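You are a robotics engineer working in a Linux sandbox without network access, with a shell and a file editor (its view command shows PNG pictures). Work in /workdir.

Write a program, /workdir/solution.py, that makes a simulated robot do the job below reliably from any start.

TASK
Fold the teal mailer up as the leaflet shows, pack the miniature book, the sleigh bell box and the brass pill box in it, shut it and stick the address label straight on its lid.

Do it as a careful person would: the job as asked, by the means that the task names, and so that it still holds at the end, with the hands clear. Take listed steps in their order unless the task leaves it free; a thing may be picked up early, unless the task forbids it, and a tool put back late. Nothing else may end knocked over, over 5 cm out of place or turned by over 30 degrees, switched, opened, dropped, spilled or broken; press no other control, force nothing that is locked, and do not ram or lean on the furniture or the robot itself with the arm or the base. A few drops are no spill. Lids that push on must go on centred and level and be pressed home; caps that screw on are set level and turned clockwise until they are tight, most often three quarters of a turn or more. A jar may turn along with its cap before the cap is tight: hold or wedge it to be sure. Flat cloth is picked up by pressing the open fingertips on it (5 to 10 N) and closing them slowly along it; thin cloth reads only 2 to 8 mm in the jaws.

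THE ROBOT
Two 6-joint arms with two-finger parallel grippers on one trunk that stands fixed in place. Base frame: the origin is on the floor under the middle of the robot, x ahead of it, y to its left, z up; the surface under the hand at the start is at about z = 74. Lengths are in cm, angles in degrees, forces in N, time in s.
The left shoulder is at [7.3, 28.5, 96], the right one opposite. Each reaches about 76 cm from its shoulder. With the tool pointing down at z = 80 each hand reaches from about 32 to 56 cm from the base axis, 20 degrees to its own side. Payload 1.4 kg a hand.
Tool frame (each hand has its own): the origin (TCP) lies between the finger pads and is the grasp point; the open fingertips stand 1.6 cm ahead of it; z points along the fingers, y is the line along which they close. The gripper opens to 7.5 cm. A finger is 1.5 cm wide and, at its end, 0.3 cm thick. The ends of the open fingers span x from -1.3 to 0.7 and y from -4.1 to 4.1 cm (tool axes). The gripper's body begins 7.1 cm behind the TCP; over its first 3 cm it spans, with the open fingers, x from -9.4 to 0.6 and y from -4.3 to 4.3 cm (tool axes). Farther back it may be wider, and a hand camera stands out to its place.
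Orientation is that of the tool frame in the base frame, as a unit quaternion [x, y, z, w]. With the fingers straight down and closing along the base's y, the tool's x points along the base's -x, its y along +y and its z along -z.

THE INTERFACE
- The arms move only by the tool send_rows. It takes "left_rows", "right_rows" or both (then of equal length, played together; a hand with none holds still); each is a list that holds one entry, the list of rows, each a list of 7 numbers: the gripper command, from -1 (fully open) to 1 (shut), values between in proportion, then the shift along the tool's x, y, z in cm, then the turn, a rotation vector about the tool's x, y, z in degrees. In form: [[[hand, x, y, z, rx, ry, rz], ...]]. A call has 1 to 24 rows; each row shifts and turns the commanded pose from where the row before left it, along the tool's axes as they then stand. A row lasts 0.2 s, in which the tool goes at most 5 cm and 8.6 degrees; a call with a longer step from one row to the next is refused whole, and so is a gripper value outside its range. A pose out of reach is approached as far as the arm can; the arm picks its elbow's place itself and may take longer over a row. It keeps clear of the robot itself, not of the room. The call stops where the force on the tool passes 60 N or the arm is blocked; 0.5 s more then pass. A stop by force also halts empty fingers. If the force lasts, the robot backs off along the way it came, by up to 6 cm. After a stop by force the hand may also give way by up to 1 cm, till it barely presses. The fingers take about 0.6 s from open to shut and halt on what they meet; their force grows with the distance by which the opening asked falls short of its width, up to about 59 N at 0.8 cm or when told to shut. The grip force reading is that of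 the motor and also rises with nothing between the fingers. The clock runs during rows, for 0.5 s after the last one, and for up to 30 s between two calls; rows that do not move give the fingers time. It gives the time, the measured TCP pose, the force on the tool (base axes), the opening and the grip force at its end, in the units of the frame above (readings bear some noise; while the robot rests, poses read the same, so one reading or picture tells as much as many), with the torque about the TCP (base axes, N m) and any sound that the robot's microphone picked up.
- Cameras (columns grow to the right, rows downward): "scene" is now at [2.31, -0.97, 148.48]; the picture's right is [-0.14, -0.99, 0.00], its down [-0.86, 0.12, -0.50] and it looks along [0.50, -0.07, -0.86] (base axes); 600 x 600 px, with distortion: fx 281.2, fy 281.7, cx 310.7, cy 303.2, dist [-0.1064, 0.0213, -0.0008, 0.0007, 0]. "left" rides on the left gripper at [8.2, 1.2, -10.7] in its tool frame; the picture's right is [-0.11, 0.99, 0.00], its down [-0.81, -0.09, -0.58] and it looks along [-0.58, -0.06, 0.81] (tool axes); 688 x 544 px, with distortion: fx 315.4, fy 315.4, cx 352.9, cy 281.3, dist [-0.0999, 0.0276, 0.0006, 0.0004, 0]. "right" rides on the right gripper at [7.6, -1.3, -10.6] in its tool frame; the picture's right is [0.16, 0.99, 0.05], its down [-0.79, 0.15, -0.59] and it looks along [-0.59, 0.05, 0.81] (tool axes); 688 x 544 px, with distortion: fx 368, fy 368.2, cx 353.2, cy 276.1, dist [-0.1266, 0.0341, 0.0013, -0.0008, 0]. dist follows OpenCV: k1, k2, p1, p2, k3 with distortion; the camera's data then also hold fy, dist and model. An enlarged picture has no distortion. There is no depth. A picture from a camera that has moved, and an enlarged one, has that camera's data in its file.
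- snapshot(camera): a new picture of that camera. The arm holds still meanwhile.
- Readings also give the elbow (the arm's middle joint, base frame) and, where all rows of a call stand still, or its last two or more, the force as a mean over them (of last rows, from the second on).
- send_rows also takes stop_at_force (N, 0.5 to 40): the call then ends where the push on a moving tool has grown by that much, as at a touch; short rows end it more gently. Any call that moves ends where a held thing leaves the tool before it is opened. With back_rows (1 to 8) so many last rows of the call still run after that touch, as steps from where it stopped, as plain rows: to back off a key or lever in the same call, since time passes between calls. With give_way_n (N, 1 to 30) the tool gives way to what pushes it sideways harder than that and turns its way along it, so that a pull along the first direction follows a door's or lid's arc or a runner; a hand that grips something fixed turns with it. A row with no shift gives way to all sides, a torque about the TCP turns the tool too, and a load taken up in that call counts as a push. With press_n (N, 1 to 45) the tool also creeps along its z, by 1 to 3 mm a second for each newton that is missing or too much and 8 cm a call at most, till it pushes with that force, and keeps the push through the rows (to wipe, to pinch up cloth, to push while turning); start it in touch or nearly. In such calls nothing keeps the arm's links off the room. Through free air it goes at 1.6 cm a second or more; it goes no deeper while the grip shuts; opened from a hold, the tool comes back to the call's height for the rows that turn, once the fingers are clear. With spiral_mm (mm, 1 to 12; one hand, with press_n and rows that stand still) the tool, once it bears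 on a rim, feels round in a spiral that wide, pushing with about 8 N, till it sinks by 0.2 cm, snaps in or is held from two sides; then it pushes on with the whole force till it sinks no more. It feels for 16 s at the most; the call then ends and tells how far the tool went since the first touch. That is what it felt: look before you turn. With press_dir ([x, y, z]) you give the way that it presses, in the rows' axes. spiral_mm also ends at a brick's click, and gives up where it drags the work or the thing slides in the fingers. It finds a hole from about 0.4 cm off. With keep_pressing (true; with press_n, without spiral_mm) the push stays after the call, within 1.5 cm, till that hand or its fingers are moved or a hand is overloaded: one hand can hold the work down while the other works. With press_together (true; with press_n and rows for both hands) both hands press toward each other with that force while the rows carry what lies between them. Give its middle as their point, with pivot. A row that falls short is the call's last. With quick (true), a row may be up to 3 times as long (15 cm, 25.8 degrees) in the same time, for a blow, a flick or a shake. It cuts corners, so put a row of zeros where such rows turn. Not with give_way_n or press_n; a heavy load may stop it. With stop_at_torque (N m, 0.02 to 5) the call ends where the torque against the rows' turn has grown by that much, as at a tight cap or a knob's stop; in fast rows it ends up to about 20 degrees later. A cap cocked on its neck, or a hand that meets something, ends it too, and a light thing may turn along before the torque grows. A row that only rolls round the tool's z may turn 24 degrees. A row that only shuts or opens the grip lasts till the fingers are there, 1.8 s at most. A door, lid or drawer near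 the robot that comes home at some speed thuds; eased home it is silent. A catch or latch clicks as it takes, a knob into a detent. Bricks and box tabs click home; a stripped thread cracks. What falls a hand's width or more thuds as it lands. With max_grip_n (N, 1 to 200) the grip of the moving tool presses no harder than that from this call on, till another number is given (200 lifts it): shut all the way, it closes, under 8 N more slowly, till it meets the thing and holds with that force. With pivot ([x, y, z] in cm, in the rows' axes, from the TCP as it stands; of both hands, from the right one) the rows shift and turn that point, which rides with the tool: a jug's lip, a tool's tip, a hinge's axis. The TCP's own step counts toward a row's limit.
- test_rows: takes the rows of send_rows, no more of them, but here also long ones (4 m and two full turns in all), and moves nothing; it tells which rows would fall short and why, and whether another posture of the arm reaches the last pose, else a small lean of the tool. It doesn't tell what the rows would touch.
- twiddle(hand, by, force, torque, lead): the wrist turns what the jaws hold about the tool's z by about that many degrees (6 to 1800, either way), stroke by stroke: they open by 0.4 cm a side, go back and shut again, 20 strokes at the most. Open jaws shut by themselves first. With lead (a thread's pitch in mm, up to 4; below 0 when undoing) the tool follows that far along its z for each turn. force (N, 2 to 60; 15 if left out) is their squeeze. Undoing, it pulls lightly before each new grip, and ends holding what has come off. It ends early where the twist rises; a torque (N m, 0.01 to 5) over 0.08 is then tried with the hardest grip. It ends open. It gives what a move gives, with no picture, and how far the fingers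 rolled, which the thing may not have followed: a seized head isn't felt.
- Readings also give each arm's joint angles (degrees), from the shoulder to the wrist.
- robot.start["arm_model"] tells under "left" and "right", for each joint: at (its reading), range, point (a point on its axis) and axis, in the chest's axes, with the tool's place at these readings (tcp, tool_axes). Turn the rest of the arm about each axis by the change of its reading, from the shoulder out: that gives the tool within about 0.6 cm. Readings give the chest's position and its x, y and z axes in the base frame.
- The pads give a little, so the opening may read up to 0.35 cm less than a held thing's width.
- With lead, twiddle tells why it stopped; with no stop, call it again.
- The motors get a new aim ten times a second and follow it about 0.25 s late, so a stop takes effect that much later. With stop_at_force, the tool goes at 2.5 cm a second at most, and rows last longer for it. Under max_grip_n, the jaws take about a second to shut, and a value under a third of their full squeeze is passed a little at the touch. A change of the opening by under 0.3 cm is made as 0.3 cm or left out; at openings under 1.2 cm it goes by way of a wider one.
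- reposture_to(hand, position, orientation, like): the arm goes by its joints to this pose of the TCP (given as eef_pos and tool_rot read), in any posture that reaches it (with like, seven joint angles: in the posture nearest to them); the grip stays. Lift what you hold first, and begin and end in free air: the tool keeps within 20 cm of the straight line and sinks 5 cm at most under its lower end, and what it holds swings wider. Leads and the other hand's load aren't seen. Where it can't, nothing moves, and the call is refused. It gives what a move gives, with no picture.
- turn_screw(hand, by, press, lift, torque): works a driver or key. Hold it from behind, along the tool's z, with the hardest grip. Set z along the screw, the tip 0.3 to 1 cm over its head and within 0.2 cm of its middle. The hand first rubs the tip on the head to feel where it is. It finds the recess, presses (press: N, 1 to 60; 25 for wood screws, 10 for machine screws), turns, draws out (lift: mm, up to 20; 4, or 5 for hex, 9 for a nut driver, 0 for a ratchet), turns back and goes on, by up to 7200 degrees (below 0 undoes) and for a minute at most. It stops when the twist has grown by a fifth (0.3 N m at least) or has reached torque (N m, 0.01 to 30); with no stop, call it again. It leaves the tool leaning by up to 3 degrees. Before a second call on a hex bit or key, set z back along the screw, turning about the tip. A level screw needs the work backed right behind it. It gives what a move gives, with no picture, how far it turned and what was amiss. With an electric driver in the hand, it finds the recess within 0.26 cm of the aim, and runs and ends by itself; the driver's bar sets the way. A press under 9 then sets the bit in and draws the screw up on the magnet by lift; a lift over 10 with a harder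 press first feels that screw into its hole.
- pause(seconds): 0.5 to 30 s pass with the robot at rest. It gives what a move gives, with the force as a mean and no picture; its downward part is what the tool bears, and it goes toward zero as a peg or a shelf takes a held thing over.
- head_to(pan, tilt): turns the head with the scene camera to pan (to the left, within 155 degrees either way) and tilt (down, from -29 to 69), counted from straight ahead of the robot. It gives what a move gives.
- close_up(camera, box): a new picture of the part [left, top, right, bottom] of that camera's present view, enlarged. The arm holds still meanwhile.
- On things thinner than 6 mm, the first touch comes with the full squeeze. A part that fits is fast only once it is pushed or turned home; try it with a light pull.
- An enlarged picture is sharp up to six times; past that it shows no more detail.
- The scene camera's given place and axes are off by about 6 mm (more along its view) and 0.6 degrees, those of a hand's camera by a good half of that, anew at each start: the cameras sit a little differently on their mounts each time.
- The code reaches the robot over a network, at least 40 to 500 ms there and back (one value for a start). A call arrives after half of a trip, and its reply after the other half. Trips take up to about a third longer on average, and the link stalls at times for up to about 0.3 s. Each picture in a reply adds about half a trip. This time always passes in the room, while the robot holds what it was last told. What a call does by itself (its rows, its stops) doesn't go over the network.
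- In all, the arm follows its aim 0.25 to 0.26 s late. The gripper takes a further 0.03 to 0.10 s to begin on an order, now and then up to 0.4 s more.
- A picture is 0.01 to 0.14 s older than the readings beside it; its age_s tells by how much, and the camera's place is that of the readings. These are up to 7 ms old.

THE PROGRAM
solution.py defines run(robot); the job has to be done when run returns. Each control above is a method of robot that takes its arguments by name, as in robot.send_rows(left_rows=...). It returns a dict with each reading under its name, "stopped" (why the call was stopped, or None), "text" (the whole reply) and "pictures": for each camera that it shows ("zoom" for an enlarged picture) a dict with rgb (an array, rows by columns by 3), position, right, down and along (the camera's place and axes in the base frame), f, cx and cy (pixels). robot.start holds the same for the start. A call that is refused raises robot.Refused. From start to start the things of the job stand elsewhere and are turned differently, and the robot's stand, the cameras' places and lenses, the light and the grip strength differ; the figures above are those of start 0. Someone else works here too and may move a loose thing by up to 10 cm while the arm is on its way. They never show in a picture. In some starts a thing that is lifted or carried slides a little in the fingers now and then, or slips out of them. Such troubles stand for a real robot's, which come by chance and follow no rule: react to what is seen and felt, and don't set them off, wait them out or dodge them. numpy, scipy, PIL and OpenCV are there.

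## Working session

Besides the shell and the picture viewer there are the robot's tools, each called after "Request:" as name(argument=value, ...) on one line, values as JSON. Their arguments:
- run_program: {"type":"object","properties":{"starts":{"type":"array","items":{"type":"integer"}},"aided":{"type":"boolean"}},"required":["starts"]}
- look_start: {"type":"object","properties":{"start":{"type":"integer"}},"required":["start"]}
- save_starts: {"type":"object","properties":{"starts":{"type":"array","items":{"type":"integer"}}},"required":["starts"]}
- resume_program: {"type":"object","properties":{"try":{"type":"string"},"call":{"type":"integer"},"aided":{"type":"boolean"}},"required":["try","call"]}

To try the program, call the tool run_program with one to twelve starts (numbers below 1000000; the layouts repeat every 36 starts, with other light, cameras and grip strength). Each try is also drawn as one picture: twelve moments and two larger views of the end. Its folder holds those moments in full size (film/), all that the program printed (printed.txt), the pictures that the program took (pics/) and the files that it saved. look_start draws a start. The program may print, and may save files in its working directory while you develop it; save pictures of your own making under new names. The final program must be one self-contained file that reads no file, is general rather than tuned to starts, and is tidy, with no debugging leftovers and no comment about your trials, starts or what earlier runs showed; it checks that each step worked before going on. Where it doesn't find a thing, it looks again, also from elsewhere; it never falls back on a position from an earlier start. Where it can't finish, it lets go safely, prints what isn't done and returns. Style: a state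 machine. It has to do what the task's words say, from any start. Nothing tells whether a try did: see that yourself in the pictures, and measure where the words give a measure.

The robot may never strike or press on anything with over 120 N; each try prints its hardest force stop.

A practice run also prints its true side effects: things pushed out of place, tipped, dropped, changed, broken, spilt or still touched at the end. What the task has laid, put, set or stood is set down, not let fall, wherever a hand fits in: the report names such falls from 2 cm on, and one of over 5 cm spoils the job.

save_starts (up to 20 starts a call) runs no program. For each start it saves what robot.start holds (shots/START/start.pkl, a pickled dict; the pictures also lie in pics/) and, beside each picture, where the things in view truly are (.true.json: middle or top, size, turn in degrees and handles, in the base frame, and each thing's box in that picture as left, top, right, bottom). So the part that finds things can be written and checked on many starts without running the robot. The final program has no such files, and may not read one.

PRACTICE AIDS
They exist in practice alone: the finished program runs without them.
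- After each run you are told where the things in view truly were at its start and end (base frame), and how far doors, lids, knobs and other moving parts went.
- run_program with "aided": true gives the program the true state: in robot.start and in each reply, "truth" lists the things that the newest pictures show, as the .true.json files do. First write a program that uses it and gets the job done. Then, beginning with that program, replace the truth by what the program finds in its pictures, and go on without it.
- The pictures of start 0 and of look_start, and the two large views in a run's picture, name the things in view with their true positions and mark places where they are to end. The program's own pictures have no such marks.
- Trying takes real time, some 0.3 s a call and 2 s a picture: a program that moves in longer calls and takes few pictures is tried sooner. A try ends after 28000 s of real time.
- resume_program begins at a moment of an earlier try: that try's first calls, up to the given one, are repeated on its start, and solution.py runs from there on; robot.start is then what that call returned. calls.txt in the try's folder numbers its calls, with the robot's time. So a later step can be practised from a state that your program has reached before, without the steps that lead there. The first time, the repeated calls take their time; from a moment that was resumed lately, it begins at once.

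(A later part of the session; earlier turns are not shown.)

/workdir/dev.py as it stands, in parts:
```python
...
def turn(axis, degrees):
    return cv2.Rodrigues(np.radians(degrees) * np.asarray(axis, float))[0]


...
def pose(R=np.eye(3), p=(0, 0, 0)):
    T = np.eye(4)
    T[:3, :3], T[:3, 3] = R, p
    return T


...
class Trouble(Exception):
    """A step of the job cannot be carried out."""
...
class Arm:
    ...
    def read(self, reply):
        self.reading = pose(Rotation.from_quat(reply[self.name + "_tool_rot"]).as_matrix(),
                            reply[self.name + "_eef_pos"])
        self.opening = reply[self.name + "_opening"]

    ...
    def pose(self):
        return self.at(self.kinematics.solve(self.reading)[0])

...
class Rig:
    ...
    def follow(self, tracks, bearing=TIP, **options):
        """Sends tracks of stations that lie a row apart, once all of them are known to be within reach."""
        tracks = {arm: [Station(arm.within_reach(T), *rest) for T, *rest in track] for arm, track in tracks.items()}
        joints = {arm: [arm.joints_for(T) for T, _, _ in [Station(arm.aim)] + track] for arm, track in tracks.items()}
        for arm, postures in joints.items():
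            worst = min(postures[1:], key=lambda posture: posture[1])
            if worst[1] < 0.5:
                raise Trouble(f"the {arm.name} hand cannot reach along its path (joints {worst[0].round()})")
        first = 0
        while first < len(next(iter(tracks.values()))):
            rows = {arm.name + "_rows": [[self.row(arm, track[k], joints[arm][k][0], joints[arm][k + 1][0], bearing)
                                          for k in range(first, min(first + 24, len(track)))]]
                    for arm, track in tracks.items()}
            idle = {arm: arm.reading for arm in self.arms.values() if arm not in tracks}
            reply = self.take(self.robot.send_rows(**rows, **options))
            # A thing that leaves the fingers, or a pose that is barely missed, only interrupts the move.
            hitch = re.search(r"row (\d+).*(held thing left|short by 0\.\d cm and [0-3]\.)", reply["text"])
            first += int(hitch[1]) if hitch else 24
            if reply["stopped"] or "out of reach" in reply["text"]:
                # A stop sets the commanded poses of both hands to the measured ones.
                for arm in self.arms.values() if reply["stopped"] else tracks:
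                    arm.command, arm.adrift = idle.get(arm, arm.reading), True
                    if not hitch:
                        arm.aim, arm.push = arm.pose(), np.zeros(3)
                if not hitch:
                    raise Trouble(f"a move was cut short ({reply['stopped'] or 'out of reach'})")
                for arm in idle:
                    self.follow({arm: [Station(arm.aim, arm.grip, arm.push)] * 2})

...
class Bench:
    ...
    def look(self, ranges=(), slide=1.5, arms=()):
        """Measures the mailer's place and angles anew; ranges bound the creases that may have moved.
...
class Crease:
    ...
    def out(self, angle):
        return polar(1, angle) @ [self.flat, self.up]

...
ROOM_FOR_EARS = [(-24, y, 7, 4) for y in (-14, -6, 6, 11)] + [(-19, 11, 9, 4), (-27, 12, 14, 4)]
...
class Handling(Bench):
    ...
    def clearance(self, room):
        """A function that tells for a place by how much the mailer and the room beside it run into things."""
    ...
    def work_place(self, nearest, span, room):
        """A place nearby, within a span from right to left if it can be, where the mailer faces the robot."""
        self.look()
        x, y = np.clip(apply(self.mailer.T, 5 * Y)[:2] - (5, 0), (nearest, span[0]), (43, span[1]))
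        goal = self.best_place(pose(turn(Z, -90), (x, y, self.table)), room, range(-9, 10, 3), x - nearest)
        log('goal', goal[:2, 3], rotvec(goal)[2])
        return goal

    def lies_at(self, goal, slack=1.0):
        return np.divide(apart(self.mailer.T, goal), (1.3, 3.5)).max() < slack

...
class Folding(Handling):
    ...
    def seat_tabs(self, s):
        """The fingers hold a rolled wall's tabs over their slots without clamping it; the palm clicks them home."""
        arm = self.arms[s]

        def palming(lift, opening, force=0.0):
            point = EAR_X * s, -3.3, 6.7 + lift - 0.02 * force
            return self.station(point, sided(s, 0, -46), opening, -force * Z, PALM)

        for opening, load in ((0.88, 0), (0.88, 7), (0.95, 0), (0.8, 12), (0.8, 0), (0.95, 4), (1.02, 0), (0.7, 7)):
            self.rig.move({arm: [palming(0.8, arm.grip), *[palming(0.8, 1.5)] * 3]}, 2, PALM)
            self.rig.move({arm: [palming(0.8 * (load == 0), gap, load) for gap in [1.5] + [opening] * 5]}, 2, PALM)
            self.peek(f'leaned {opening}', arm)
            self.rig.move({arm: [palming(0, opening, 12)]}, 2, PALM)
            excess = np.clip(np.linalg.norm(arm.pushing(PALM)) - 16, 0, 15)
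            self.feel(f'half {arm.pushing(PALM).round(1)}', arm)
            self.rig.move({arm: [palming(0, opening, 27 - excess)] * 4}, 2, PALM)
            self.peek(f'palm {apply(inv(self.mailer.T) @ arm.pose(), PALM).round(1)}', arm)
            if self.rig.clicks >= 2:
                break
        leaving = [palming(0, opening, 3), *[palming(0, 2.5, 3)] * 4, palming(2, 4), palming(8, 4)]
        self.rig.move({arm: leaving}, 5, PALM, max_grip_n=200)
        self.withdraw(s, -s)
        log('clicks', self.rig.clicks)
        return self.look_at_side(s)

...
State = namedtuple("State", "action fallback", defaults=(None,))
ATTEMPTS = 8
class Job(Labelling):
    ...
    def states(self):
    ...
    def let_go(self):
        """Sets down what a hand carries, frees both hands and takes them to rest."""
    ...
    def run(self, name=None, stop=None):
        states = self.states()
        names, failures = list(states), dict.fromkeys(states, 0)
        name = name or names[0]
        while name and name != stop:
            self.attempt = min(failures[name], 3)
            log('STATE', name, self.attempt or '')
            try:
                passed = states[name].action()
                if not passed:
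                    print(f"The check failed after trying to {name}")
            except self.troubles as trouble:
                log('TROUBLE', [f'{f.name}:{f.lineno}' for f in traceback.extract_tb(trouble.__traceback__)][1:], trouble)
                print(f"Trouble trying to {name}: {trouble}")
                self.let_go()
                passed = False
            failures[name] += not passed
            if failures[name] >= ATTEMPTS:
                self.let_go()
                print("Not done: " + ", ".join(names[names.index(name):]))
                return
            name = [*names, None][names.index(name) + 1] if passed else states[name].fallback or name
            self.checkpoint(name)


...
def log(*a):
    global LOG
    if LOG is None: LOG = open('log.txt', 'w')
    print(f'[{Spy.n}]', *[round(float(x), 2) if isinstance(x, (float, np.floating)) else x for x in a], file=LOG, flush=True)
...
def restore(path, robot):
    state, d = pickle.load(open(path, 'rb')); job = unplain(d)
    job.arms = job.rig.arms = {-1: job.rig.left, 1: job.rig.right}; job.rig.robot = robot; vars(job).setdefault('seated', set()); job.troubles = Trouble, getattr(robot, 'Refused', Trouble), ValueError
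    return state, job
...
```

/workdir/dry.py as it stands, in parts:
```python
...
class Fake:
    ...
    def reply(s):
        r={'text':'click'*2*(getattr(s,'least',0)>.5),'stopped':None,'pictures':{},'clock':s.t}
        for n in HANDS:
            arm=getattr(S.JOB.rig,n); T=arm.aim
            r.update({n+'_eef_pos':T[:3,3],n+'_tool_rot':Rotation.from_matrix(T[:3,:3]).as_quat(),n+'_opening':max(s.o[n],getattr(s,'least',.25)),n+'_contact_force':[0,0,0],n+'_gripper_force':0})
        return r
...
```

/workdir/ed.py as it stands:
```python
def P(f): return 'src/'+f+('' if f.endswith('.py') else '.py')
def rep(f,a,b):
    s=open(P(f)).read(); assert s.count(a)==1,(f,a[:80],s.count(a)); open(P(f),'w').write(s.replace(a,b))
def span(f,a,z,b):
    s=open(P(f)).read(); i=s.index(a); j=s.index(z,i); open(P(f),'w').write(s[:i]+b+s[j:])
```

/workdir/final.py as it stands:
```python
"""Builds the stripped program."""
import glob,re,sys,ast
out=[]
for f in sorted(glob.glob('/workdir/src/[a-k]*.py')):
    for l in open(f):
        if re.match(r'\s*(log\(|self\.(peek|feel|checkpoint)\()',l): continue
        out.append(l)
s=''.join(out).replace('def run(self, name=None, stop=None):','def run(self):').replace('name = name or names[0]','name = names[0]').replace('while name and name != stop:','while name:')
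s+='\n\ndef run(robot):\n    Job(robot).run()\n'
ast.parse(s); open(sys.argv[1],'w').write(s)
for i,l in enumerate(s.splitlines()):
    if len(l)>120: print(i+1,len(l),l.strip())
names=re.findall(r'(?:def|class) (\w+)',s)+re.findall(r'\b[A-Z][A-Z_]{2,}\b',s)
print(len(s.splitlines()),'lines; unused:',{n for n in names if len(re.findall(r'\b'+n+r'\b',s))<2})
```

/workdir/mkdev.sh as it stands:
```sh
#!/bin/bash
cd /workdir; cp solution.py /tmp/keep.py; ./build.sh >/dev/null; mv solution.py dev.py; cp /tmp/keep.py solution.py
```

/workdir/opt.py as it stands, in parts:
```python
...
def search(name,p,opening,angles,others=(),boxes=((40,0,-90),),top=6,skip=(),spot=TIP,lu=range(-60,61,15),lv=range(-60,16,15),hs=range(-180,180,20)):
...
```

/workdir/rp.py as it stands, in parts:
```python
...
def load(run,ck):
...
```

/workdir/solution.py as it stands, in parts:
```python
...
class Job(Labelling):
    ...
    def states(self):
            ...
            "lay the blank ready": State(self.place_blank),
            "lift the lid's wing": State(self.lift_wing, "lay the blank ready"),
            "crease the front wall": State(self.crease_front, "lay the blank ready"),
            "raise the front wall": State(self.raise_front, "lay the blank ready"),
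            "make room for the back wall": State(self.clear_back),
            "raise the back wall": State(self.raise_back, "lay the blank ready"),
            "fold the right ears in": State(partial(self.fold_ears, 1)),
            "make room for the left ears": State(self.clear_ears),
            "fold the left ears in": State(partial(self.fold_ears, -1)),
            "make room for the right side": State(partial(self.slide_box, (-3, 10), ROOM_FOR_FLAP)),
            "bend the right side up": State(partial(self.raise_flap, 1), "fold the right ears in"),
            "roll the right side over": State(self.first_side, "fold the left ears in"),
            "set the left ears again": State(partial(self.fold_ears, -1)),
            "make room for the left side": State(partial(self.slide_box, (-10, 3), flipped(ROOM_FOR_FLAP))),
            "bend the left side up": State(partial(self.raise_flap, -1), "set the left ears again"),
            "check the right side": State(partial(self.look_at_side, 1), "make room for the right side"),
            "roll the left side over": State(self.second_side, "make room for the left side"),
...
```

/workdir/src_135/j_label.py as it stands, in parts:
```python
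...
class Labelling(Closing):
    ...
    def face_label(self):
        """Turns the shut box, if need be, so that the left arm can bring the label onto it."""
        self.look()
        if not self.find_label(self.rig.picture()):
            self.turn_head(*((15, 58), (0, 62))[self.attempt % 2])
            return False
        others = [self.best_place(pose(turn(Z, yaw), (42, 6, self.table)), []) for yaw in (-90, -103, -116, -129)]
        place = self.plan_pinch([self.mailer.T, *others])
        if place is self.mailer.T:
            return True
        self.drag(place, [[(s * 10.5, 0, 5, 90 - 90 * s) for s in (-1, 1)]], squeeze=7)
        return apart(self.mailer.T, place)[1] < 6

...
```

```bash
cd /workdir && python3 - <<'E'
import glob,re,pickle
def ang(run,n,w):
    f=glob.glob(f'{run}/p{n:03d}_s.pk')
    if not f: return '?'
    tr={t['name']:t.get('now') for t in pickle.load(open(f[0],'rb'))['truth'] or []}
    return '/'.join(f"{tr.get(f'teal mailer {w} {k}') or 0:.0f}" for k in ('outer wall','wall top','inner wall'))
for lg in sorted(glob.glob('runs/134*/log.txt')+glob.glob('runs/126*/log.txt')):
    run=lg[:-8]; out=[]
    for l in open(lg):
        m=re.match(r'\[(\d+)\] (.*)',l)
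        if not m: continue
        n=int(m[1]); t=m[2]
        if 'STATE roll the' in t: w=t.split()[3]; out=[]
        elif t.startswith('leaned'): out.append('L'+t.split()[1]+':'+ang(run,n,w))
        elif t.startswith('palm'): out.append('P'+re.sub(' +',' ',t[5:t.index(']')+1])+ang(run,n,w))
        elif 'click' in t and 'heard' in t: out.append('*'*t.count('click'))
        elif t.startswith('clicks') and t!='clicks 0': print(run[5:].replace('start',''),w[0],*out[-5:],'END',ang(run,n+1,w))
E
```

```text
126_133 r L0.88:90/69/111 P[ 9.4 -3.7 7.1]90/79/101 ** L0.88:90/90/90 P[ 9.8 -4.2 5.8]90/91/90 END 0/0/0
126_133 l L0.88:90/69/111 ** P[-9.8 -4.8 6.2]90/91/90 END 0/0/0
126_137 r ** L0.88:90/82/99 P[ 9.7 -4.2 5.7]90/91/90 END 0/0/0
126_137 l ** L0.88:90/81/100 P[-10.1 -3.6 5.9]90/90/90 END 0/0/0
126_161 r L0.88:90/71/109 P[10.1 -4.3 6. ]90/76/105 ** L0.88:90/82/98 P[ 9.9 -4.2 5.8]90/91/90 END 0/0/0
126_161 l L0.88:90/70/110 ** P[-9.3 -3.6 7. ]90/81/99 END 0/0/0
126_171 r ** L0.88:90/81/100 P[ 9.3 -4.1 6.3]90/81/99 END 90/81/98
126_171 l L0.88:90/79/102 P[-10. -3.9 5.9]90/79/101 ** L0.88:90/86/95 P[-10. -3.9 5.8]90/86/94 END 0/0/0
126_37 r L0.88:90/71/110 P[ 9.9 -4.4 6.3]90/70/110 L0.95:90/66/113 ** P[ 9.8 -4.4 6. ]90/91/89 END 0/90/0
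126_37 l L0.88:90/58/121 ** P[-9.7 -4.9 6. ]90/80/100 END 0/0/0
126_38 l L0.88:90/65/115 P[-9.4 -4.2 7.2]90/78/103 ** L0.88:90/88/92 P[-9.9 -4.3 6. ]90/91/89 END 0/0/0
126_40 r ** L0.88:90/81/99 P[10. -4.1 6.1]90/90/90 END 0/0/0
126_40 l ** L0.88:90/81/99 P[-10. -3.7 6. ]90/90/90 END 0/0/0
126_44 r L0.88:90/70/110 ** P[10. -4.1 6.2]90/80/101 END 0/0/0
126_44 l L0.88:90/60/119 ** P[-9.6 -4.7 5.9]90/81/99 END 0/0/0
126_55 r L0.88:90/78/102 P[ 9.8 -4. 6.4]90/79/101 ** L0.88:90/86/94 P[10. -4. 6.1]90/86/94 END 0/0/0
126_55 l L0.88:90/79/102 ** P[-9.7 -4.2 6. ]90/80/101 END 0/0/0
126_56 r L0.88:90/80/101 ** P[ 9.6 -3.9 6.6]90/80/100 END 0/0/0
126_56 l ** L0.88:90/81/100 P[-9.6 -4.3 5.9]90/81/99 END 0/0/0
126_66 r L0.88:90/79/101 P[ 9.3 -4.6 5.3]90/79/101 L0.95:90/80/101 ** P[ 9.3 -4.5 5.2]90/90/90 END 0/0/0
126_66 l L0.88:90/59/120 ** P[-9.6 -4.7 6.1]90/82/98 END 0/0/0
126_67 r L0.88:90/69/111 ** P[ 9.9 -3.6 5.9]90/83/97 END 0/0/0
126_67 l L0.88:90/78/103 P[-9.9 -4.1 6.5]90/78/102 ** L0.88:90/86/94 P[-9.9 -4.2 6.4]90/86/94 END 0/86/0
134_217 r L0.88:90/70/105 P[ 9.8 -4. 6.7]90/69/106 L0.95:90/70/110 ** P[ 9.8 -4. 6.4]90/91/89 END 90/90/89
134_217 l L0.88:90/69/110 P[-9.7 -4.5 6.1]90/70/110 L0.95:90/65/112 ** P[-9.7 -4.5 5.8]90/91/89 END 0/0/0
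134_224 r L0.88:90/76/104 P[ 9.6 -3.7 6.7]90/76/104 ** L0.88:90/83/97 P[10. -3.9 6.1]90/89/91 END 0/0/0
134_224 l L0.88:90/69/109 P[-9.6 -4.4 6. ]90/69/110 L0.95:90/66/114 ** P[-9.5 -4.4 5.9]90/81/99 END 0/0/0
134_250 r L0.88:90/69/110 ** P[ 9.7 -5.3 6.7]90/84/97 END 90/84/95
134_250 l L0.88:90/70/110 P[-9.8 -5.2 5.6]90/78/102 ** L0.95:90/79/102 P[-9.6 -4.5 5.4]90/89/92 END 0/0/0
134_254 r L0.88:90/69/110 ** P[ 9.9 -3.9 6.1]90/90/90 END 0/90/0
134_254 l ** L0.88:90/82/98 P[-9.9 -3.8 6. ]90/90/90 END 0/0/0
134_258 r L0.88:90/69/111 ** P[ 9.8 -4.4 5.9]90/84/96 END 0/0/0
134_258 l L0.8:90/70/104 P[-9.6 -3.8 6.7]90/70/105 L0.8:90/69/110 ** P[-9.7 -3.7 6.5]90/86/94 END 0/0/0
134_264 r L0.88:90/70/110 P[ 9.4 -3.9 6.4]90/70/110 L0.88:90/69/110 ** P[ 9.6 -4.1 6.1]90/91/90 END 0/90/0
134_264 l L0.88:90/69/110 P[-9.9 -4. 6.4]90/75/105 ** L0.88:90/83/98 P[-10. -3.9 6.2]90/90/90 END 0/0/0
134_273 r ** L0.88:90/81/99 P[ 9. -4.1 6.3]90/81/99 END 0/0/0
134_273 l ** L0.88:90/80/100 P[-9.8 -4.1 6. ]90/80/100 END 0/0/0
134_277 r L0.88:90/69/111 P[ 9.5 -4.1 6.3]90/74/107 ** L0.88:90/89/92 P[ 9.7 -4.2 5.9]90/90/91 END 0/0/0
134_277 l L0.88:90/70/110 P[-9.7 -4.8 6.6]90/77/104 ** L0.88:90/85/96 P[-9.9 -3.9 6.2]90/91/90 END 0/0/0
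134_278 r L0.88:90/69/110 ** P[ 9.6 -4.7 6.7]90/90/90 END 90/90/89
134_278 l L0.88:90/70/110 ** P[-9.8 -3.9 6. ]90/87/93 END 0/0/0
134_282 r L0.88:90/70/110 P[ 9.3 -4.5 5.4]90/72/108 ** L0.88:90/82/99 P[ 9.3 -4.2 5.5]90/89/91 END 0/0/0
134_282 l L0.88:90/74/106 P[-9.4 -4. 6.5]90/75/105 ** L0.88:90/85/96 P[-9.7 -4.1 6. ]90/90/91 END 0/89/0
134_283 r L0.88:90/70/110 ** P[ 9.8 -4.1 6. ]90/82/98 END 0/0/0
134_283 l L0.88:90/75/106 P[-9.7 -3.7 6.6]90/76/105 ** L0.88:90/90/90 P[-9.9 -3.8 6.5]90/90/90 END 0/90/0
```

```bash
cd /workdir && sed -n '/^class Rig/,/def move/p' src/d_rig.py; grep -h "out of reach" runs/*/log.txt | grep -oE "\(row [0-9]+: [^;]*" | sed -E 's/.row [0-9]+: //' | sort | uniq -c | sort -rn | head; cat > e.py <<'E'
from ed import *
rep('g_fold','''        leaving = [palming(0, opening, 3), *[palming(0, 2.5, 3)] * 4, palming(2, 4), palming(8, 4)]
''','''        squaring = [palming(0, 1.7, force) for force in np.repeat([3, 11], 4)]
        leaving = [palming(0, opening, 3), *squaring, *[palming(0, 2.5, 3)] * 2, palming(2, 4), palming(8, 4)]
''')
E
python3 e.py
```

```text
class Rig:
    """Moves the hands along paths of true poses and takes pictures."""

    def __init__(self, robot):
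        self.robot = robot
        self.left, self.right = (Arm(robot.start, name) for name in HANDS)
        self.arms = {-1: self.left, 1: self.right}
        self.scene_mount = np.eye(4)
        self.clicks = 0

    def take(self, reply):
        for arm in self.arms.values():
            arm.read(reply)
        return self.hear(reply)

    def hear(self, reply):
        self.clicks += reply["text"].count("click")
        return reply

    def wait(self, seconds=0.5):
        self.take(self.robot.pause(seconds=seconds))

    def move(self, paths, speed=10.0, bearing=TIP, **options):
     59 the arm would meet the robot's body
     14 the arm would meet the other arm
      5 joint 4 at its end (1 is at the shoulder)
      4 joint 6 at its end (1 is at the shoulder)
      1 the arm can't take that pose from this posture
```

```bash
cd /workdir && cat > e.py <<'E'
from ed import *
rep('d_rig','''        self.clicks = 0

    def take''','''        # How many clicks were heard, and how many moves the robot's own body cut short.
        self.clicks = self.cramped = 0

    def take''')
rep('d_rig','''                if not hitch:
                    raise Trouble(f"a move was cut''','''                if not hitch:
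                    self.cramped += "robot's body" in reply["text"]
                    raise Trouble(f"a move was cut''')
rep('g_0hand','''        self.look()
        x, y = np.clip(apply''','''        self.look()
        nearest += min(1.2 * self.rig.cramped, 2.5)
        x, y = np.clip(apply''')
rep('k_main','''            if failures[name] >= ATTEMPTS:
                self.let_go()
                print("Not done: " + ", ".join(names[names.index(name):]))
                return
            name = [*names, None][names.index(name) + 1] if passed else states[name].fallback or name
''','''            later = names[names.index(name) + 1:]
            if failures[name] >= ATTEMPTS:
                self.let_go()
                print("Not done: " + ", ".join([name, *later]))
                return
            if passed and not any(map(failures.get, later)):
                self.rig.cramped = 0
            name = next(iter(later), None) if passed else states[name].fallback or name
''')
rep('z_dev',"vars(job).setdefault('seated', set());","vars(job).setdefault('seated', set()); vars(job.rig).setdefault('cramped', 0);")
E
python3 e.py; ./mkdev.sh; cat > t3.py <<'E'
from rp import *
import re,glob
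run='117_start32'; t=open(f'runs/{run}/log.txt').read()
m=re.search(r'\[(\d+)\] STATE fold the left ears',t)
for c in range(4):
    j=load(run,m[1]); j.mailer.T=pose(turn(Z,-81),(39.4,-1.7,j.table)); j.rig.cramped=c
    g=j.work_place(40.5,(-7,7),ROOM_FOR_EARS); print(c,j.lies_at(g,1.2),j.clearance(ROOM_FOR_EARS)(g))
run='134_start278'; t=open(f'runs/{run}/log.txt').read()
j=load(run,re.search(r'\[(\d+)\] STATE roll the left',t)[1]); j.look_at_side=lambda s:True; j.rig.clicks=2
for a in j.arms.values(): a.pushing=lambda *k:np.zeros(3)
print(j.seat_tabs(-1))
j.checkpoint=lambda n:None; res=iter([1,1,0,1,0,1,1,1]); j.states=lambda:{k:State(lambda:(setattr(j.rig,'cramped',j.rig.cramped+1),print(j.rig.cramped),next(res))[2],'b') for k in 'abcd'}; j.run()
E
python3 t3.py 2>&1 | grep -v "^\['" | tr '\n' ';'; cat src/j_label.py
```

```text
  log goal [40.5  -0.92] -81.00000000000001;0 True 0.16128486026528702;  log goal [44.7  -1.92] -96.0;1 False 0.313961928797991;  log goal [44.9  -1.92] -96.0;2 False 0.171671606139068;  log goal [45.   -1.92] -96.0;3 False 0.12286379891662444;  peek leaned 0.88;  peek palm [-9.5 -3.3  6.2];  log clicks 2;True;  log STATE a ;1;  log STATE b ;1;  log STATE c ;1;The check failed after trying to c;  log STATE b ;2;  log STATE c 1;3;The check failed after trying to c;  log STATE b ;4;  log STATE c 2;5;  log STATE d ;1;

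# ---- Labelling -------------------------------------------------------------------------------------------------------

ON_LID = pose(p=(0, 0.35, HIGH + CARD))


def shade(picture, label, rows):
    """The brightness of the feeder's top along some rows of the label's frame."""
    return np.median(sample(picture.rgb, picture.project(apply(label, block(range(-4, 5), rows, (0,))))[None]))


class Labelling(Closing):
    """Peels the label off its feeder by a front corner, lays it on the lid and presses it down."""

    corner, pinch, nip = 3.3, np.eye(3), (-1.9, 0.5)

    def on_label(self, frame, y, z, opening=0.0, push=(0, 0, 0)):
        """The left hand's station with its lower fingertip in line with the label's corner."""
        spot = fingertip(self.pinch, -Z - Y, opening)
        return Station(frame @ tip_at((self.corner, y, z), self.pinch, spot), opening, frame[:3, :3] @ push)

    def over_label(self, frame, opening, lift, force=0.0, y=-0.8):
        """The left hand's station, stood upright, with its far fingertip just behind the label's bent strip."""
        R = turn(X, math.degrees(math.acos(abs(self.pinch[2, 1]))) - 98) @ self.pinch
        return Station(frame @ tip_at((self.corner, y, lift), R, fingertip(R, Y, opening)), opening, -force * Z)

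    def peeled(self, angle):
        """The frame of the label's pinched side once it is bent up by an angle."""
        side = np.sign(self.corner)
        return self.label @ about(side * LABEL_X / 3 * X, -side * Y, angle)

    def plan_pinch(self, places):
        """Chooses how to pinch the label, and the first of the box's places at which the arm can lay it so."""
        arm, obstacles = self.rig.left, Boxes(self.fixtures.values())

        def merit(option):
            k, side, bend, skew = option
            self.corner, self.pinch = 3.3 * side, turn(X, -bend) @ pointing(turn(Z, skew) @ -Y, side * X)
            stations = [self.on_label(self.label, -5, 1, OPEN), self.on_label(self.label, -2, 8),
                        self.on_label(self.peeled(30), -2, 1),
                        self.on_label(places[k] @ ON_LID, 0.5, 8), self.on_label(places[k] @ ON_LID, -2, 0.5),
                        self.over_label(places[k] @ ON_LID, 3.0, 2.0)]
            room = min(1.6, *(arm.room(station.pose, obstacles) for station in stations))
            return room - 0.15 * k - 0.02 * bend - 0.02 * abs(skew)

        best = max(product(range(len(places)), (1, -1), (50, 60, 70, 77), (0, -15, 15, -30, 30)), key=merit)
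        log('pinch', best, merit(best) + 1)
        merit(best)
        return places[best[0]]

    def face_label(self):
        """Turns the shut box, if need be, so that the left arm can bring the label onto it."""
        self.look()
        if not self.find_label(self.rig.picture()):
            self.turn_head(*((15, 58), (0, 62))[self.attempt % 2])
            return False
        others = [self.best_place(pose(turn(Z, yaw), (42, 6, self.table)), []) for yaw in (-90, -103, -116, -129)]
        place = self.plan_pinch([self.mailer.T, *others])
        if place is self.mailer.T:
            return True
        self.drag(place, [[(s * 10.5, 0, 5, 90 - 90 * s) for s in (-1, 1)]], squeeze=7)
        return apart(self.mailer.T, place)[1] < 6

    def scoop_label(self):
        """Bends the label's overhanging strip up with the lower finger and shuts the fingers on it."""
        arm, at = self.rig.left, partial(self.on_label, self.label)
        sine, cosine = np.abs(self.pinch[1:, 1])
        depth, hinge = min(1.5, OPEN * cosine - 0.6), np.array([-LABEL_Y / 3, 0])
        under = [hinge + polar(2 * LABEL_Y / 3, 180 - angle) + (depth * cosine / sine + 0.45, -depth)
                 for angle in (0, 15, 25, 36)]
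        nip = hinge + (0.7 + 0.2 * self.attempt) * np.array([-cosine, sine])
        self.swing({arm: at(-5.2, 2.5, OPEN)})
        self.rig.move({arm: [at(y, z, OPEN) for y, z in [(-5.2, -0.3), (-4.7, -depth), *under]]}, 3)
        self.peek('scooped', arm)
        nipping = [at(*nip + (-0.1, 0.05), 1.5)] * 3 + [at(*nip, 0, 1.5 * self.pinch[:, 2])] * 5
        self.shut(arm, nipping + [at(*nip)], 200, 2)

    def peel_label(self):
        """Pinches the label and lifts it until the pull gives way; the hand's camera checks the bare feeder."""
        arm = self.rig.left
        if self.label_on_lid() is not None:
            return True
        if not self.find_label(self.rig.picture()):
            return False
        obstacles = self.obstacles(arm)
        views = [arm.within_reach(tip_at(self.label[:3, 3] + [1, 2, 6], turn(Z, heading) @ hand((-11, 4))), TIP, 6, 50)
                 for heading in (-70, -40, -100, 0, 90)]
        self.swing({arm: Station(max(views, key=lambda T: min(arm.room(T, obstacles), 3)), OPEN)})
        self.rig.wait()
        before = self.rig.picture(arm)
        label, _ = match_label(before, self.label, 3, 0.2, range(-20, 21, 2))
        label, match = match_label(before, label, 0.5, 0.07, np.arange(-1.5, 1.6, 0.5))
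        log('label', label[:3, 3], rotvec(label)[2], match)
        if match < 0.25:
            raise Trouble("the label does not show in the hand's camera")
        self.label, at = label, partial(self.on_label, label)
        self.plan_pinch([self.mailer.T])
        self.scoop_label()
        self.nip = y, z = apply(inv(label) @ arm.pose(), TIP)[1:]
        log('nip', y, z, arm.opening)
        for angle, force in ((6, 2), (12, 3), (18, 4), (24, 5), (30, 6), (30, 8)):
            self.rig.move({arm: [self.on_label(self.peeled(angle), y, z, 0, force * Z)] * 2}, 2)
            log('peel', angle, apply(inv(label) @ arm.pose(), TIP), arm.opening, arm.pushing())
            if force > 3 and arm.pushing()[2] < 0.45 * force:
                break
        self.rig.move({arm: [self.on_label(self.peeled(angle), y, z + 3), at(y - 0.5, 9)]}, 5)
        after = self.rig.picture(arm)
        was, now = (shade(picture, label, (0, 2, 4)) for picture in (before, after))
        bare = shade(after, label, (6, 7, 8))
        log('peeled', was, now, bare, true_of('address label'), true_of('feeder'))
        if now > max(0.7 * was, 1.7 * bare):
            raise Trouble("the label is still on its feeder")
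        return True

    def lay_label(self):
        """Sets the hanging label's far edge on the lid, lowers the rest and spreads the fingers to free its corner."""
        arm, (y, z) = self.rig.left, self.nip
        if self.label_on_lid() is not None:
            return True
        at, holding = (partial(station, self.mailer.T @ ON_LID) for station in (self.on_label, self.over_label))

        def sloped(angle, lift=0.0):
            back, up = polar(4 * LABEL_Y / 3, angle)
            return at(y + 4 * LABEL_Y / 3 - back, z + up + lift)

        slope = math.degrees(math.acos(abs(self.pinch[2, 1])))
        self.rig.move({arm: [sloped(slope, 5)]}, 10)
        self.rig.move({arm: [sloped(slope, 1)]}, 5)
        self.rig.move({arm: [sloped(angle) for angle in np.linspace(slope, 0, 6)]}, 2)
        self.rig.move({arm: [at(y, z - 0.3, 0, -4 * Z)] * 4}, 2)
        self.peek('laid', arm)
        log(true_of('address label'))
        # Stood upright before they open, the fingers cage the bent strip, whose spring would shove the label away.
        self.rig.move({arm: [holding(0.0, math.hypot(y + LABEL_Y / 3, z) - 0.3, 4, -LABEL_Y / 3)]}, 3)
        self.rig.move({arm: [holding(1.5, -0.3, force) for force in (4, 4, 4, 8, 8)]}, 3)
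        self.peek('held', arm)
        log(true_of('address label'))
        self.rig.move({arm: [holding(opening, -0.3, 8) for opening in (*np.linspace(1.5, OPEN, 14), OPEN, OPEN)]}, 3)
        self.peek('off', arm)
        log(true_of('address label'))
        self.rig.move({arm: [holding(OPEN, 0.5), holding(OPEN, 5)]}, 4)
        self.withdraw(-1)
        return self.label_on_lid() is not None

    def label_on_lid(self):
        """The label's pose on the lid as the head sees it, or None."""
        self.look(slide=3)
        picture = self.overview()
        label, match = match_sketch(picture, teal_of(picture)[..., 1] < 0.15, [(1.0, LABEL)], self.mailer.T @ ON_LID,
                                    3.5, 0.1, range(-12, 13))
        log('on lid', apply(inv(self.mailer.T), label[:3, 3]), rotvec(inv(self.mailer.T) @ label)[2], match, true_of('address label'))
        return label if match > 0.35 else None

    def press_label(self):
        """Presses the label down spot by spot; tells whether it lies straight and the lid is still shut."""
        arm, label = self.rig.right, self.label_on_lid()
        if label is None:
            return False
        stations = []
        for spot in apply(label, block((-3.3, 0, 3.3), (3.1, 0, -3.1), (0,))):
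            up, down = (tip_at(spot + lift * Z, hand((-15, -10))) for lift in (1.5, -0.3))
            stations += [Station(up, 0.0), *[Station(down, 0.0, -4 * Z)] * 3, Station(up, 0.0)]
        self.swing({arm: raised(stations[0], 4)})
        self.rig.move({arm: stations + [raised(stations[-1], 4)]}, 4)
        self.withdraw(1)
        label = self.label_on_lid()
        return label is not None and np.less(apart(self.mailer.T @ ON_LID, label), (2, 6)).all() and self.is_shut()
```

```bash
cd /workdir && cat > e.py <<'E'
from ed import *
rep('k_main','''"fold the left ears in": State(partial(self.fold_ears, -1)),''','''"fold the left ears in": State(partial(self.fold_ears, -1), "make room for the left ears"),''')
E
python3 e.py; ./mkdev.sh; python3 final.py solution.py && cp solution.py sol_136.py && cp -r src src_136 && python3 -c "import solution" && head -24 solution.py && tail -30 solution.py && grep -nE '^\s*#' solution.py | grep -v -- '----' | cut -c1-130; awk 'length>120' solution.py | wc -l
```

```text
2350 lines; unused: {'MORPH_CLOSE', 'MORPH_OPEN', 'INTER_LINEAR', 'RETR_EXTERNAL', 'BORDER_REPLICATE', 'TM_CCORR', 'CHAIN_APPROX_SIMPLE'}
"""Folds a teal mailer, packs three things in it, shuts it and sticks the address label on its lid.

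A model of the mailer's cut pattern is fitted to the pictures. It tells where the mailer lies and how far each
crease is folded, and it serves as the target against which both arms are calibrated. All hand poses are planned
in the mailer's frame; forces come from commanding the soft joints beyond those poses. Job is the state machine.

Lengths are in cm, angles in degrees and forces in N. A side s is -1 for the left and 1 for the right.
"""
import math
import re
from collections import namedtuple
from contextlib import suppress
from functools import partial
from itertools import product

import cv2
import numpy as np
from scipy.spatial.transform import Rotation

HANDS = ("left", "right")
X, Y, Z = np.eye(3)


# ---- Geometry --------------------------------------------------------------------------------------------------------
                with suppress(*self.troubles):
                    self.rig.move({arm: [pose(p=2 * Z - 8 * arm.side * Y) @ arm.pose()]}, 5, stop_at_force=15)

    def run(self):
        states = self.states()
        names, failures = list(states), dict.fromkeys(states, 0)
        name = names[0]
        while name:
            self.attempt = min(failures[name], 3)
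            try:
                passed = states[name].action()
                if not passed:
                    print(f"The check failed after trying to {name}")
            except self.troubles as trouble:
                print(f"Trouble trying to {name}: {trouble}")
                self.let_go()
                passed = False
            failures[name] += not passed
            later = names[names.index(name) + 1:]
            if failures[name] >= ATTEMPTS:
                self.let_go()
                print("Not done: " + ", ".join([name, *later]))
                return
            if passed and not any(map(failures.get, later)):
                self.rig.cramped = 0
            name = next(iter(later), None) if passed else states[name].fallback or name


def run(robot):
    Job(robot).run()
135:# The mailer's frame: x to its right, y toward the lid, z up from the table under its floor.
260:# Spots of the hand in its tool frame.
263:# Spreads of an arm's errors: joint zeros, gains and bends, swivel play, link lengths, base, camera aim.
283:# Shifts of the hand at the start and at the end of a swing.
286:# A hand's pose, its opening (None keeps it) and the force in newtons that its fingertips exert there.
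454:        # How many clicks were heard, and how many moves the robot's own body cut short.
500:            # A thing that leaves the fingers, or a pose that is barely missed, only interrupts the move.
504:                # A stop sets the commanded poses of both hands to the measured ones.
871:# The label's frame: x along its lines of text, y toward the feeder's back. Its front strip overhangs.
887:# A thing to pack: the colour and size of the patch on its top, and its height.
959:# Where a hand looks at the blank from: shift from its middle, lean and heading, as for the right hand.
1160:# Free space that the hands need beside the mailer, as balls (x, y, z, radius) in its frame.
1166:# Nooks in the blank's edge that take a fingertip: x, y, z and the direction in which each opens.
1523:        # The hand's leans and heading: the usual first ones, the last ones, and first ones that dodge obstacles.
1659:            # The box turns along with the hand, so the hand goes by the box's first place.
1668:        # The hand leans back far enough for its body to pass the lid's wing.
1692:        # Creases soften as they are bent: the more the flap is curled already, the lower it has to be pushed.
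1794:# Spots in the tool frame: the middle of the camera's view, and where the pads hold a thing.
1859:            # The tray's rim is in the jaws too, so the next grip is a little higher.
1914:        # Where the gap is too narrow, the fingertips come down on the thing and draw it along by friction.
2218:        # Stood upright before they open, the fingers cage the bent strip, whose spring would shove the label away.
2252:# A state's action, which tells whether its check passed, and the state to go back to if not (None: itself).
0
```

Request:
run_program(starts=[320,324,325,326,327,328,329,331,332,333,334,335])

```text
start 320: the simulator could not run this start; take another

start 324: the simulator could not run this start; take another

start 325: the simulator could not run this start; take another

start 326: the simulator could not run this start; take another

start 327: the simulator could not run this start; take another

start 328: the simulator could not run this start; take another

start 329: the simulator could not run this start; take another

start 331: the simulator could not run this start; take another

start 332: the simulator could not run this start; take another

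start 333: the simulator could not run this start; take another

start 334: the simulator could not run this start; take another

start 335: the simulator could not run this start; take another
```

```bash
cd /workdir; ls -d runs/13[5-9]* | tr '\n' ' '; ls -la runs/136_start320 2>/dev/null | head; df -h . /tmp | cat; du -sh runs; cmp solution.py sol_136.py && echo same; ls -d __pycache__; free -g | head -2
```

```text
runs/135_start312 runs/135_start313 runs/135_start314 runs/135_start315 runs/135_start316 runs/135_start317 runs/135_start318 runs/135_start319 runs/135_start320 runs/135_start321 runs/135_start322 runs/135_start323 runs/136_start320 runs/136_start326 runs/136_start327 runs/136_start328 runs/136_start335 total 148
drwxr-xr-x   4 agent agent   4096 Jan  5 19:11 .
drwxr-xr-x 298 agent agent  12288 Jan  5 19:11 ..
drwxr-xr-x   2 agent agent   4096 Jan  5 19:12 .link
drwxr-xr-x   2 agent agent   4096 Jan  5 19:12 pics
-rw-r--r--   1 agent agent      0 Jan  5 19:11 printed.txt
-rw-r--r--   1 agent agent 124614 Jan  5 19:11 solution.py
Filesystem      Size  Used Avail Use% Mounted on
/dev/vda        252G   28G   54G  35% /
/dev/vda        252G   28G   54G  35% /
27G	runs
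same
               total        used        free      shared  buff/cache   available
Mem:               3           0           3           0           0           3ls: cannot access '__pycache__': No such file or directory
```

Request:
run_program(starts=[356,360,361,362,363,364,365,367,368,369,370,371])

```text
start 356: the program ran to its end; ended at 1320 s after 641 calls; force stops 0; side effects: none; picture: runs/137_start356/film.png
truly, at the start (base frame, cm): teal mailer middle [32.7, 4.3, 73.6], turned -97.0 degrees; miniature book middle [31.9, -44.0, 74.8], turned -122.0 degrees; teal mailer inside top [33.1, 4.3, 73.7], turned -97.0 degrees; sleigh bell box middle [38.0, -32.9, 75.0], turned -40.0 degrees; brass pill box middle [33.6, -37.3, 74.8], turned -95.0 degrees; address label middle [34.0, 35.4, 80.9], turned -96.0 degrees; order tray middle [34.8, -38.7, 74.0], turned -28.0 degrees; label feeder middle [37.7, 35.0, 77.2], turned -96.0 degrees; teal mailer right inner wall middle [30.2, -15.4, 73.6], turned to 0.0 degrees (shut 90.0, open 0.0); teal mailer right wall top middle [30.6, -12.0, 73.6], turned to 0.0 degrees (shut 90.0, open 0.0); mailing carton right flap middle [51.1, 32.4, 82.7], turned to 5.0 degrees (shut -90.0, open 60.0); teal mailer right outer wall middle [31.0, -8.6, 73.6], turned to -0.0 degrees (shut 90.0, open 0.0); teal mailer right back ear middle [40.0, -8.8, 73.6], turned to 0.0 degrees (shut 90.0, open 0.0); teal mailer left inner wall middle [35.2, 24.1, 73.6], turned to 0.0 degrees (shut 90.0, open 0.0); teal mailer left wall top middle [34.7, 20.7, 73.6], turned to 0.0 degrees (shut 90.0, open 0.0); mailing carton front flap middle [58.6, 40.0, 83.2], turned to 6.0 degrees (shut -90.0, open 60.0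)
truly, at the end (base frame, cm): teal mailer middle [42.4, 6.8, 73.6], turned -90.0 degrees; address label middle [42.7, 7.4, 79.8], turned -89.0 degrees; label feeder middle [37.7, 35.0, 77.2], turned -96.0 degrees; order tray middle [35.4, -38.8, 74.0], turned -28.0 degrees; mailing carton right flap middle [51.1, 32.4, 82.7], turned to 5.0 degrees (shut -90.0, open 60.0); mailing carton front flap middle [58.6, 40.0, 83.2], turned to 6.0 degrees (shut -90.0, open 60.0); teal mailer left wall top middle [42.4, 16.3, 79.9], turned to 89.8 degrees (shut 90.0, open 0.0); teal mailer left front ear middle [39.1, 16.3, 76.6], turned to 89.8 degrees (shut 90.0, open 0.0); teal mailer left outer wall middle [42.4, 16.6, 76.7], turned to 89.6 degrees (shut 90.0, open 0.0); mailing carton back flap middle [60.3, 27.2, 83.2], turned to 4.0 degrees (shut -90.0, open 60.0); teal mailer left inner wall middle [42.4, 15.9, 76.8], turned to 89.6 degrees (shut 90.0, open 0.0); teal mailer left lid wing middle [42.5, 15.4, 77.3], turned to 92.0 degrees (shut 90.0, open 0.0); mailing carton middle [59.5, 33.5, 76.5], turned -172.0 degrees
truly, parts that move: teal mailer right inner wall turns from 90 (shut) to 0 (open) degrees: 0 at the start, 0 to 111.5 on the way, 88.1 at the end; teal mailer right wall top turns from 90 (shut) to 0 (open) degrees: 0 at the start, 0 to 92.5 on the way, 91.2 at the end; mailing carton right flap turns from -90 (shut) to 60 (open) degrees: 5 at the start, 5 to 5 on the way, 5 at the end; teal mailer right outer wall turns from 90 (shut) to 0 (open) degrees: -0 at the start, -0.8 to 90.6 on the way, 89.6 at the end; teal mailer right back ear turns from 90 (shut) to 0 (open) degrees: 0 at the start, -3.1 to 156.6 on the way, 89.5 at the end; teal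 mailer left inner wall turns from 90 (shut) to 0 (open) degrees: 0 at the start, 0 to 107.8 on the way, 89.6 at the end; teal mailer left wall top turns from 90 (shut) to 0 (open) degrees: 0 at the start, 0 to 90.6 on the way, 89.8 at the end; mailing carton front flap turns from -90 (shut) to 60 (open) degrees: 6 at the start, 6 to 6 on the way, 6 at the end

start 360: the program ran to its end; ended at 1309 s after 609 calls; force stops 0; side effects: none; picture: runs/137_start360/film.png
truly, at the start (base frame, cm): teal mailer middle [48.0, -1.3, 74.1], turned -130.0 degrees; miniature book middle [42.5, -51.7, 75.4], turned -44.0 degrees; teal mailer inside top [48.3, -1.6, 74.3], turned -130.0 degrees; sleigh bell box middle [34.6, -38.6, 75.5], turned -159.0 degrees; brass pill box middle [35.6, -47.4, 75.5], turned 147.0 degrees; address label middle [55.2, 33.2, 81.5], turned -88.0 degrees; teal mailer right front ear middle [33.4, -4.9, 74.1], turned to -0.0 degrees (shut 90.0, open 0.0); teal mailer right inner wall middle [35.3, -16.6, 74.1], turned to 0.0 degrees (shut 90.0, open 0.0); teal mailer right wall top middle [37.5, -13.9, 74.1], turned to 0.0 degrees (shut 90.0, open 0.0); teal mailer front wall middle [41.1, 4.5, 74.1], turned to 0.0 degrees (shut 90.0, open 0.0); teal mailer right outer wall middle [39.7, -11.3, 74.1], turned to -0.0 degrees (shut 90.0, open 0.0); teal mailer right back ear middle [47.1, -16.3, 74.1], turned to 0.0 degrees (shut 90.0, open 0.0); order tray middle [37.8, -45.6, 74.6], turned 41.0 degrees; teal mailer right lid wing middle [54.8, -21.3, 74.1], turned to 0.0 degrees (shut 90.0, open 0.0); teal mailer left front ear middle [49.0, 13.7, 74.1], turned to -0.0 degrees (shut 90.0, open 0.0); teal mailer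 back wall middle [55.0, -7.1, 74.1], turned to -0.0 degrees (shut 90.0, open 0.0)
truly, at the end (base frame, cm): teal mailer middle [42.7, 5.5, 74.1], turned -87.0 degrees; address label middle [42.9, 6.0, 80.4], turned -86.0 degrees; order tray middle [37.9, -45.6, 74.6], turned 41.0 degrees; teal mailer left wall top middle [42.2, 15.0, 80.4], turned to 89.5 degrees (shut 90.0, open 0.0); label feeder middle [58.9, 33.3, 77.7], turned -88.0 degrees; teal mailer left front ear middle [38.9, 14.8, 77.2], turned to 89.8 degrees (shut 90.0, open 0.0); teal mailer left outer wall middle [42.2, 15.3, 77.3], turned to 89.6 degrees (shut 90.0, open 0.0); teal mailer left inner wall middle [42.2, 14.6, 77.3], turned to 89.9 degrees (shut 90.0, open 0.0); teal mailer left lid wing middle [42.4, 14.0, 77.9], turned to 92.8 degrees (shut 90.0, open 0.0)
truly, parts that move: teal mailer right front ear turns from 90 (shut) to 0 (open) degrees: -0 at the start, -3.2 to 164.8 on the way, 89.8 at the end; teal mailer right inner wall turns from 90 (shut) to 0 (open) degrees: 0 at the start, 0 to 107.7 on the way, 89.5 at the end; teal mailer right wall top turns from 90 (shut) to 0 (open) degrees: 0 at the start, 0 to 92.2 on the way, 89.8 at the end; teal mailer front wall turns from 90 (shut) to 0 (open) degrees: 0 at the start, 0 to 136.1 on the way, 89.4 at the end; teal mailer right outer wall turns from 90 (shut) to 0 (open) degrees: -0 at the start, -0.7 to 90.7 on the way, 89.6 at the end; teal mailer right back ear turns from 90 (shut) to 0 (open) degrees: 0 at the start, -3.6 to 154.4 on the way, 89.5 at the end; teal mailer right lid wing turns from 90 (shut) to 0 (open) degrees: 0 at the start, -21.7 to 161.3 on the way, 92.3 at the end; teal mailer left front ear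 turns from 90 (shut) to 0 (open) degrees: -0 at the start, -3.2 to 162.7 on the way, 89.8 at the end

start 361: the program ran to its end; ended at 1432 s after 664 calls; force stops 0; side effects: none; picture: runs/137_start361/film.png
truly, at the start (base frame, cm): teal mailer middle [34.4, -1.8, 73.3], turned -120.0 degrees; miniature book middle [23.1, -35.8, 74.7], turned 149.0 degrees; teal mailer inside top [34.7, -2.0, 73.5], turned -120.0 degrees; sleigh bell box middle [33.0, -47.7, 74.8], turned 46.0 degrees; brass pill box middle [25.4, -43.9, 74.6], turned 100.0 degrees; address label middle [47.0, 32.3, 80.7], turned -102.0 degrees; teal mailer front wall middle [26.6, 2.8, 73.3], turned to 0.0 degrees (shut 90.0, open 0.0); teal mailer right front ear middle [20.6, -7.7, 73.3], turned to -0.0 degrees (shut 90.0, open 0.0); teal mailer right outer wall middle [27.8, -13.0, 73.3], turned to -0.0 degrees (shut 90.0, open 0.0); teal mailer right wall top middle [26.1, -16.0, 73.3], turned to 0.0 degrees (shut 90.0, open 0.0); teal mailer back wall middle [42.2, -6.4, 73.3], turned to -0.0 degrees (shut 90.0, open 0.0); teal mailer left front ear middle [32.9, 13.2, 73.3], turned to -0.0 degrees (shut 90.0, open 0.0); teal mailer right back ear middle [36.0, -16.8, 73.3], turned to 0.0 degrees (shut 90.0, open 0.0); teal mailer right inner wall middle [24.3, -19.0, 73.3], turned to 0.0 degrees (shut 90.0, open 0.0); teal mailer left outer wall middle [41.0, 9.4, 73.3], turned to -0.0 degrees (shut 90.0, open 0.0); teal mailer left wall top middle [42.8, 12.4, 73.3], turned to 0.0 degrees (shut 90.0, open 0.0)
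truly, at the end (base frame, cm): teal mailer middle [41.3, 6.1, 73.3], turned -90.0 degrees; address label middle [42.0, 6.5, 79.6], turned -89.0 degrees; order tray middle [27.1, -41.9, 73.8], turned 51.0 degrees; label feeder middle [50.6, 31.5, 76.9], turned -102.0 degrees; teal mailer left wall top middle [41.3, 15.6, 79.6], turned to 88.8 degrees (shut 90.0, open 0.0); teal mailer left front ear middle [38.0, 15.6, 76.4], turned to 89.9 degrees (shut 90.0, open 0.0); teal mailer left outer wall middle [41.3, 15.9, 76.5], turned to 89.6 degrees (shut 90.0, open 0.0); teal mailer left inner wall middle [41.3, 15.2, 76.5], turned to 90.5 degrees (shut 90.0, open 0.0); teal mailer left lid wing middle [41.4, 14.7, 77.0], turned to 92.7 degrees (shut 90.0, open 0.0)
truly, parts that move: teal mailer front wall turns from 90 (shut) to 0 (open) degrees: 0 at the start, 0 to 135.6 on the way, 89.4 at the end; teal mailer right front ear turns from 90 (shut) to 0 (open) degrees: -0 at the start, -2.3 to 165.9 on the way, 89.9 at the end; teal mailer right outer wall turns from 90 (shut) to 0 (open) degrees: -0 at the start, -0.7 to 90.6 on the way, 89.6 at the end; teal mailer right wall top turns from 90 (shut) to 0 (open) degrees: 0 at the start, 0 to 97.1 on the way, 89.8 at the end; teal mailer back wall turns from 90 (shut) to 0 (open) degrees: -0 at the start, -0 to 91.2 on the way, 90.8 at the end; teal mailer left front ear turns from 90 (shut) to 0 (open) degrees: -0 at the start, -2.3 to 161.9 on the way, 89.9 at the end; teal mailer right back ear turns from 90 (shut) to 0 (open) degrees: 0 at the start, -3.2 to 158.8 on the way, 89.5 at the end; teal mailer right inner wall turns from 90 (shut) to 0 (open) degrees: 0 at the start, 0 to 105.4 on the way, 89.5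 at the end
The check failed after trying to set the left ears again

start 362: the program ran to its end; ended at 1339 s after 653 calls; force stops 0; side effects: none; picture: runs/137_start362/film.png
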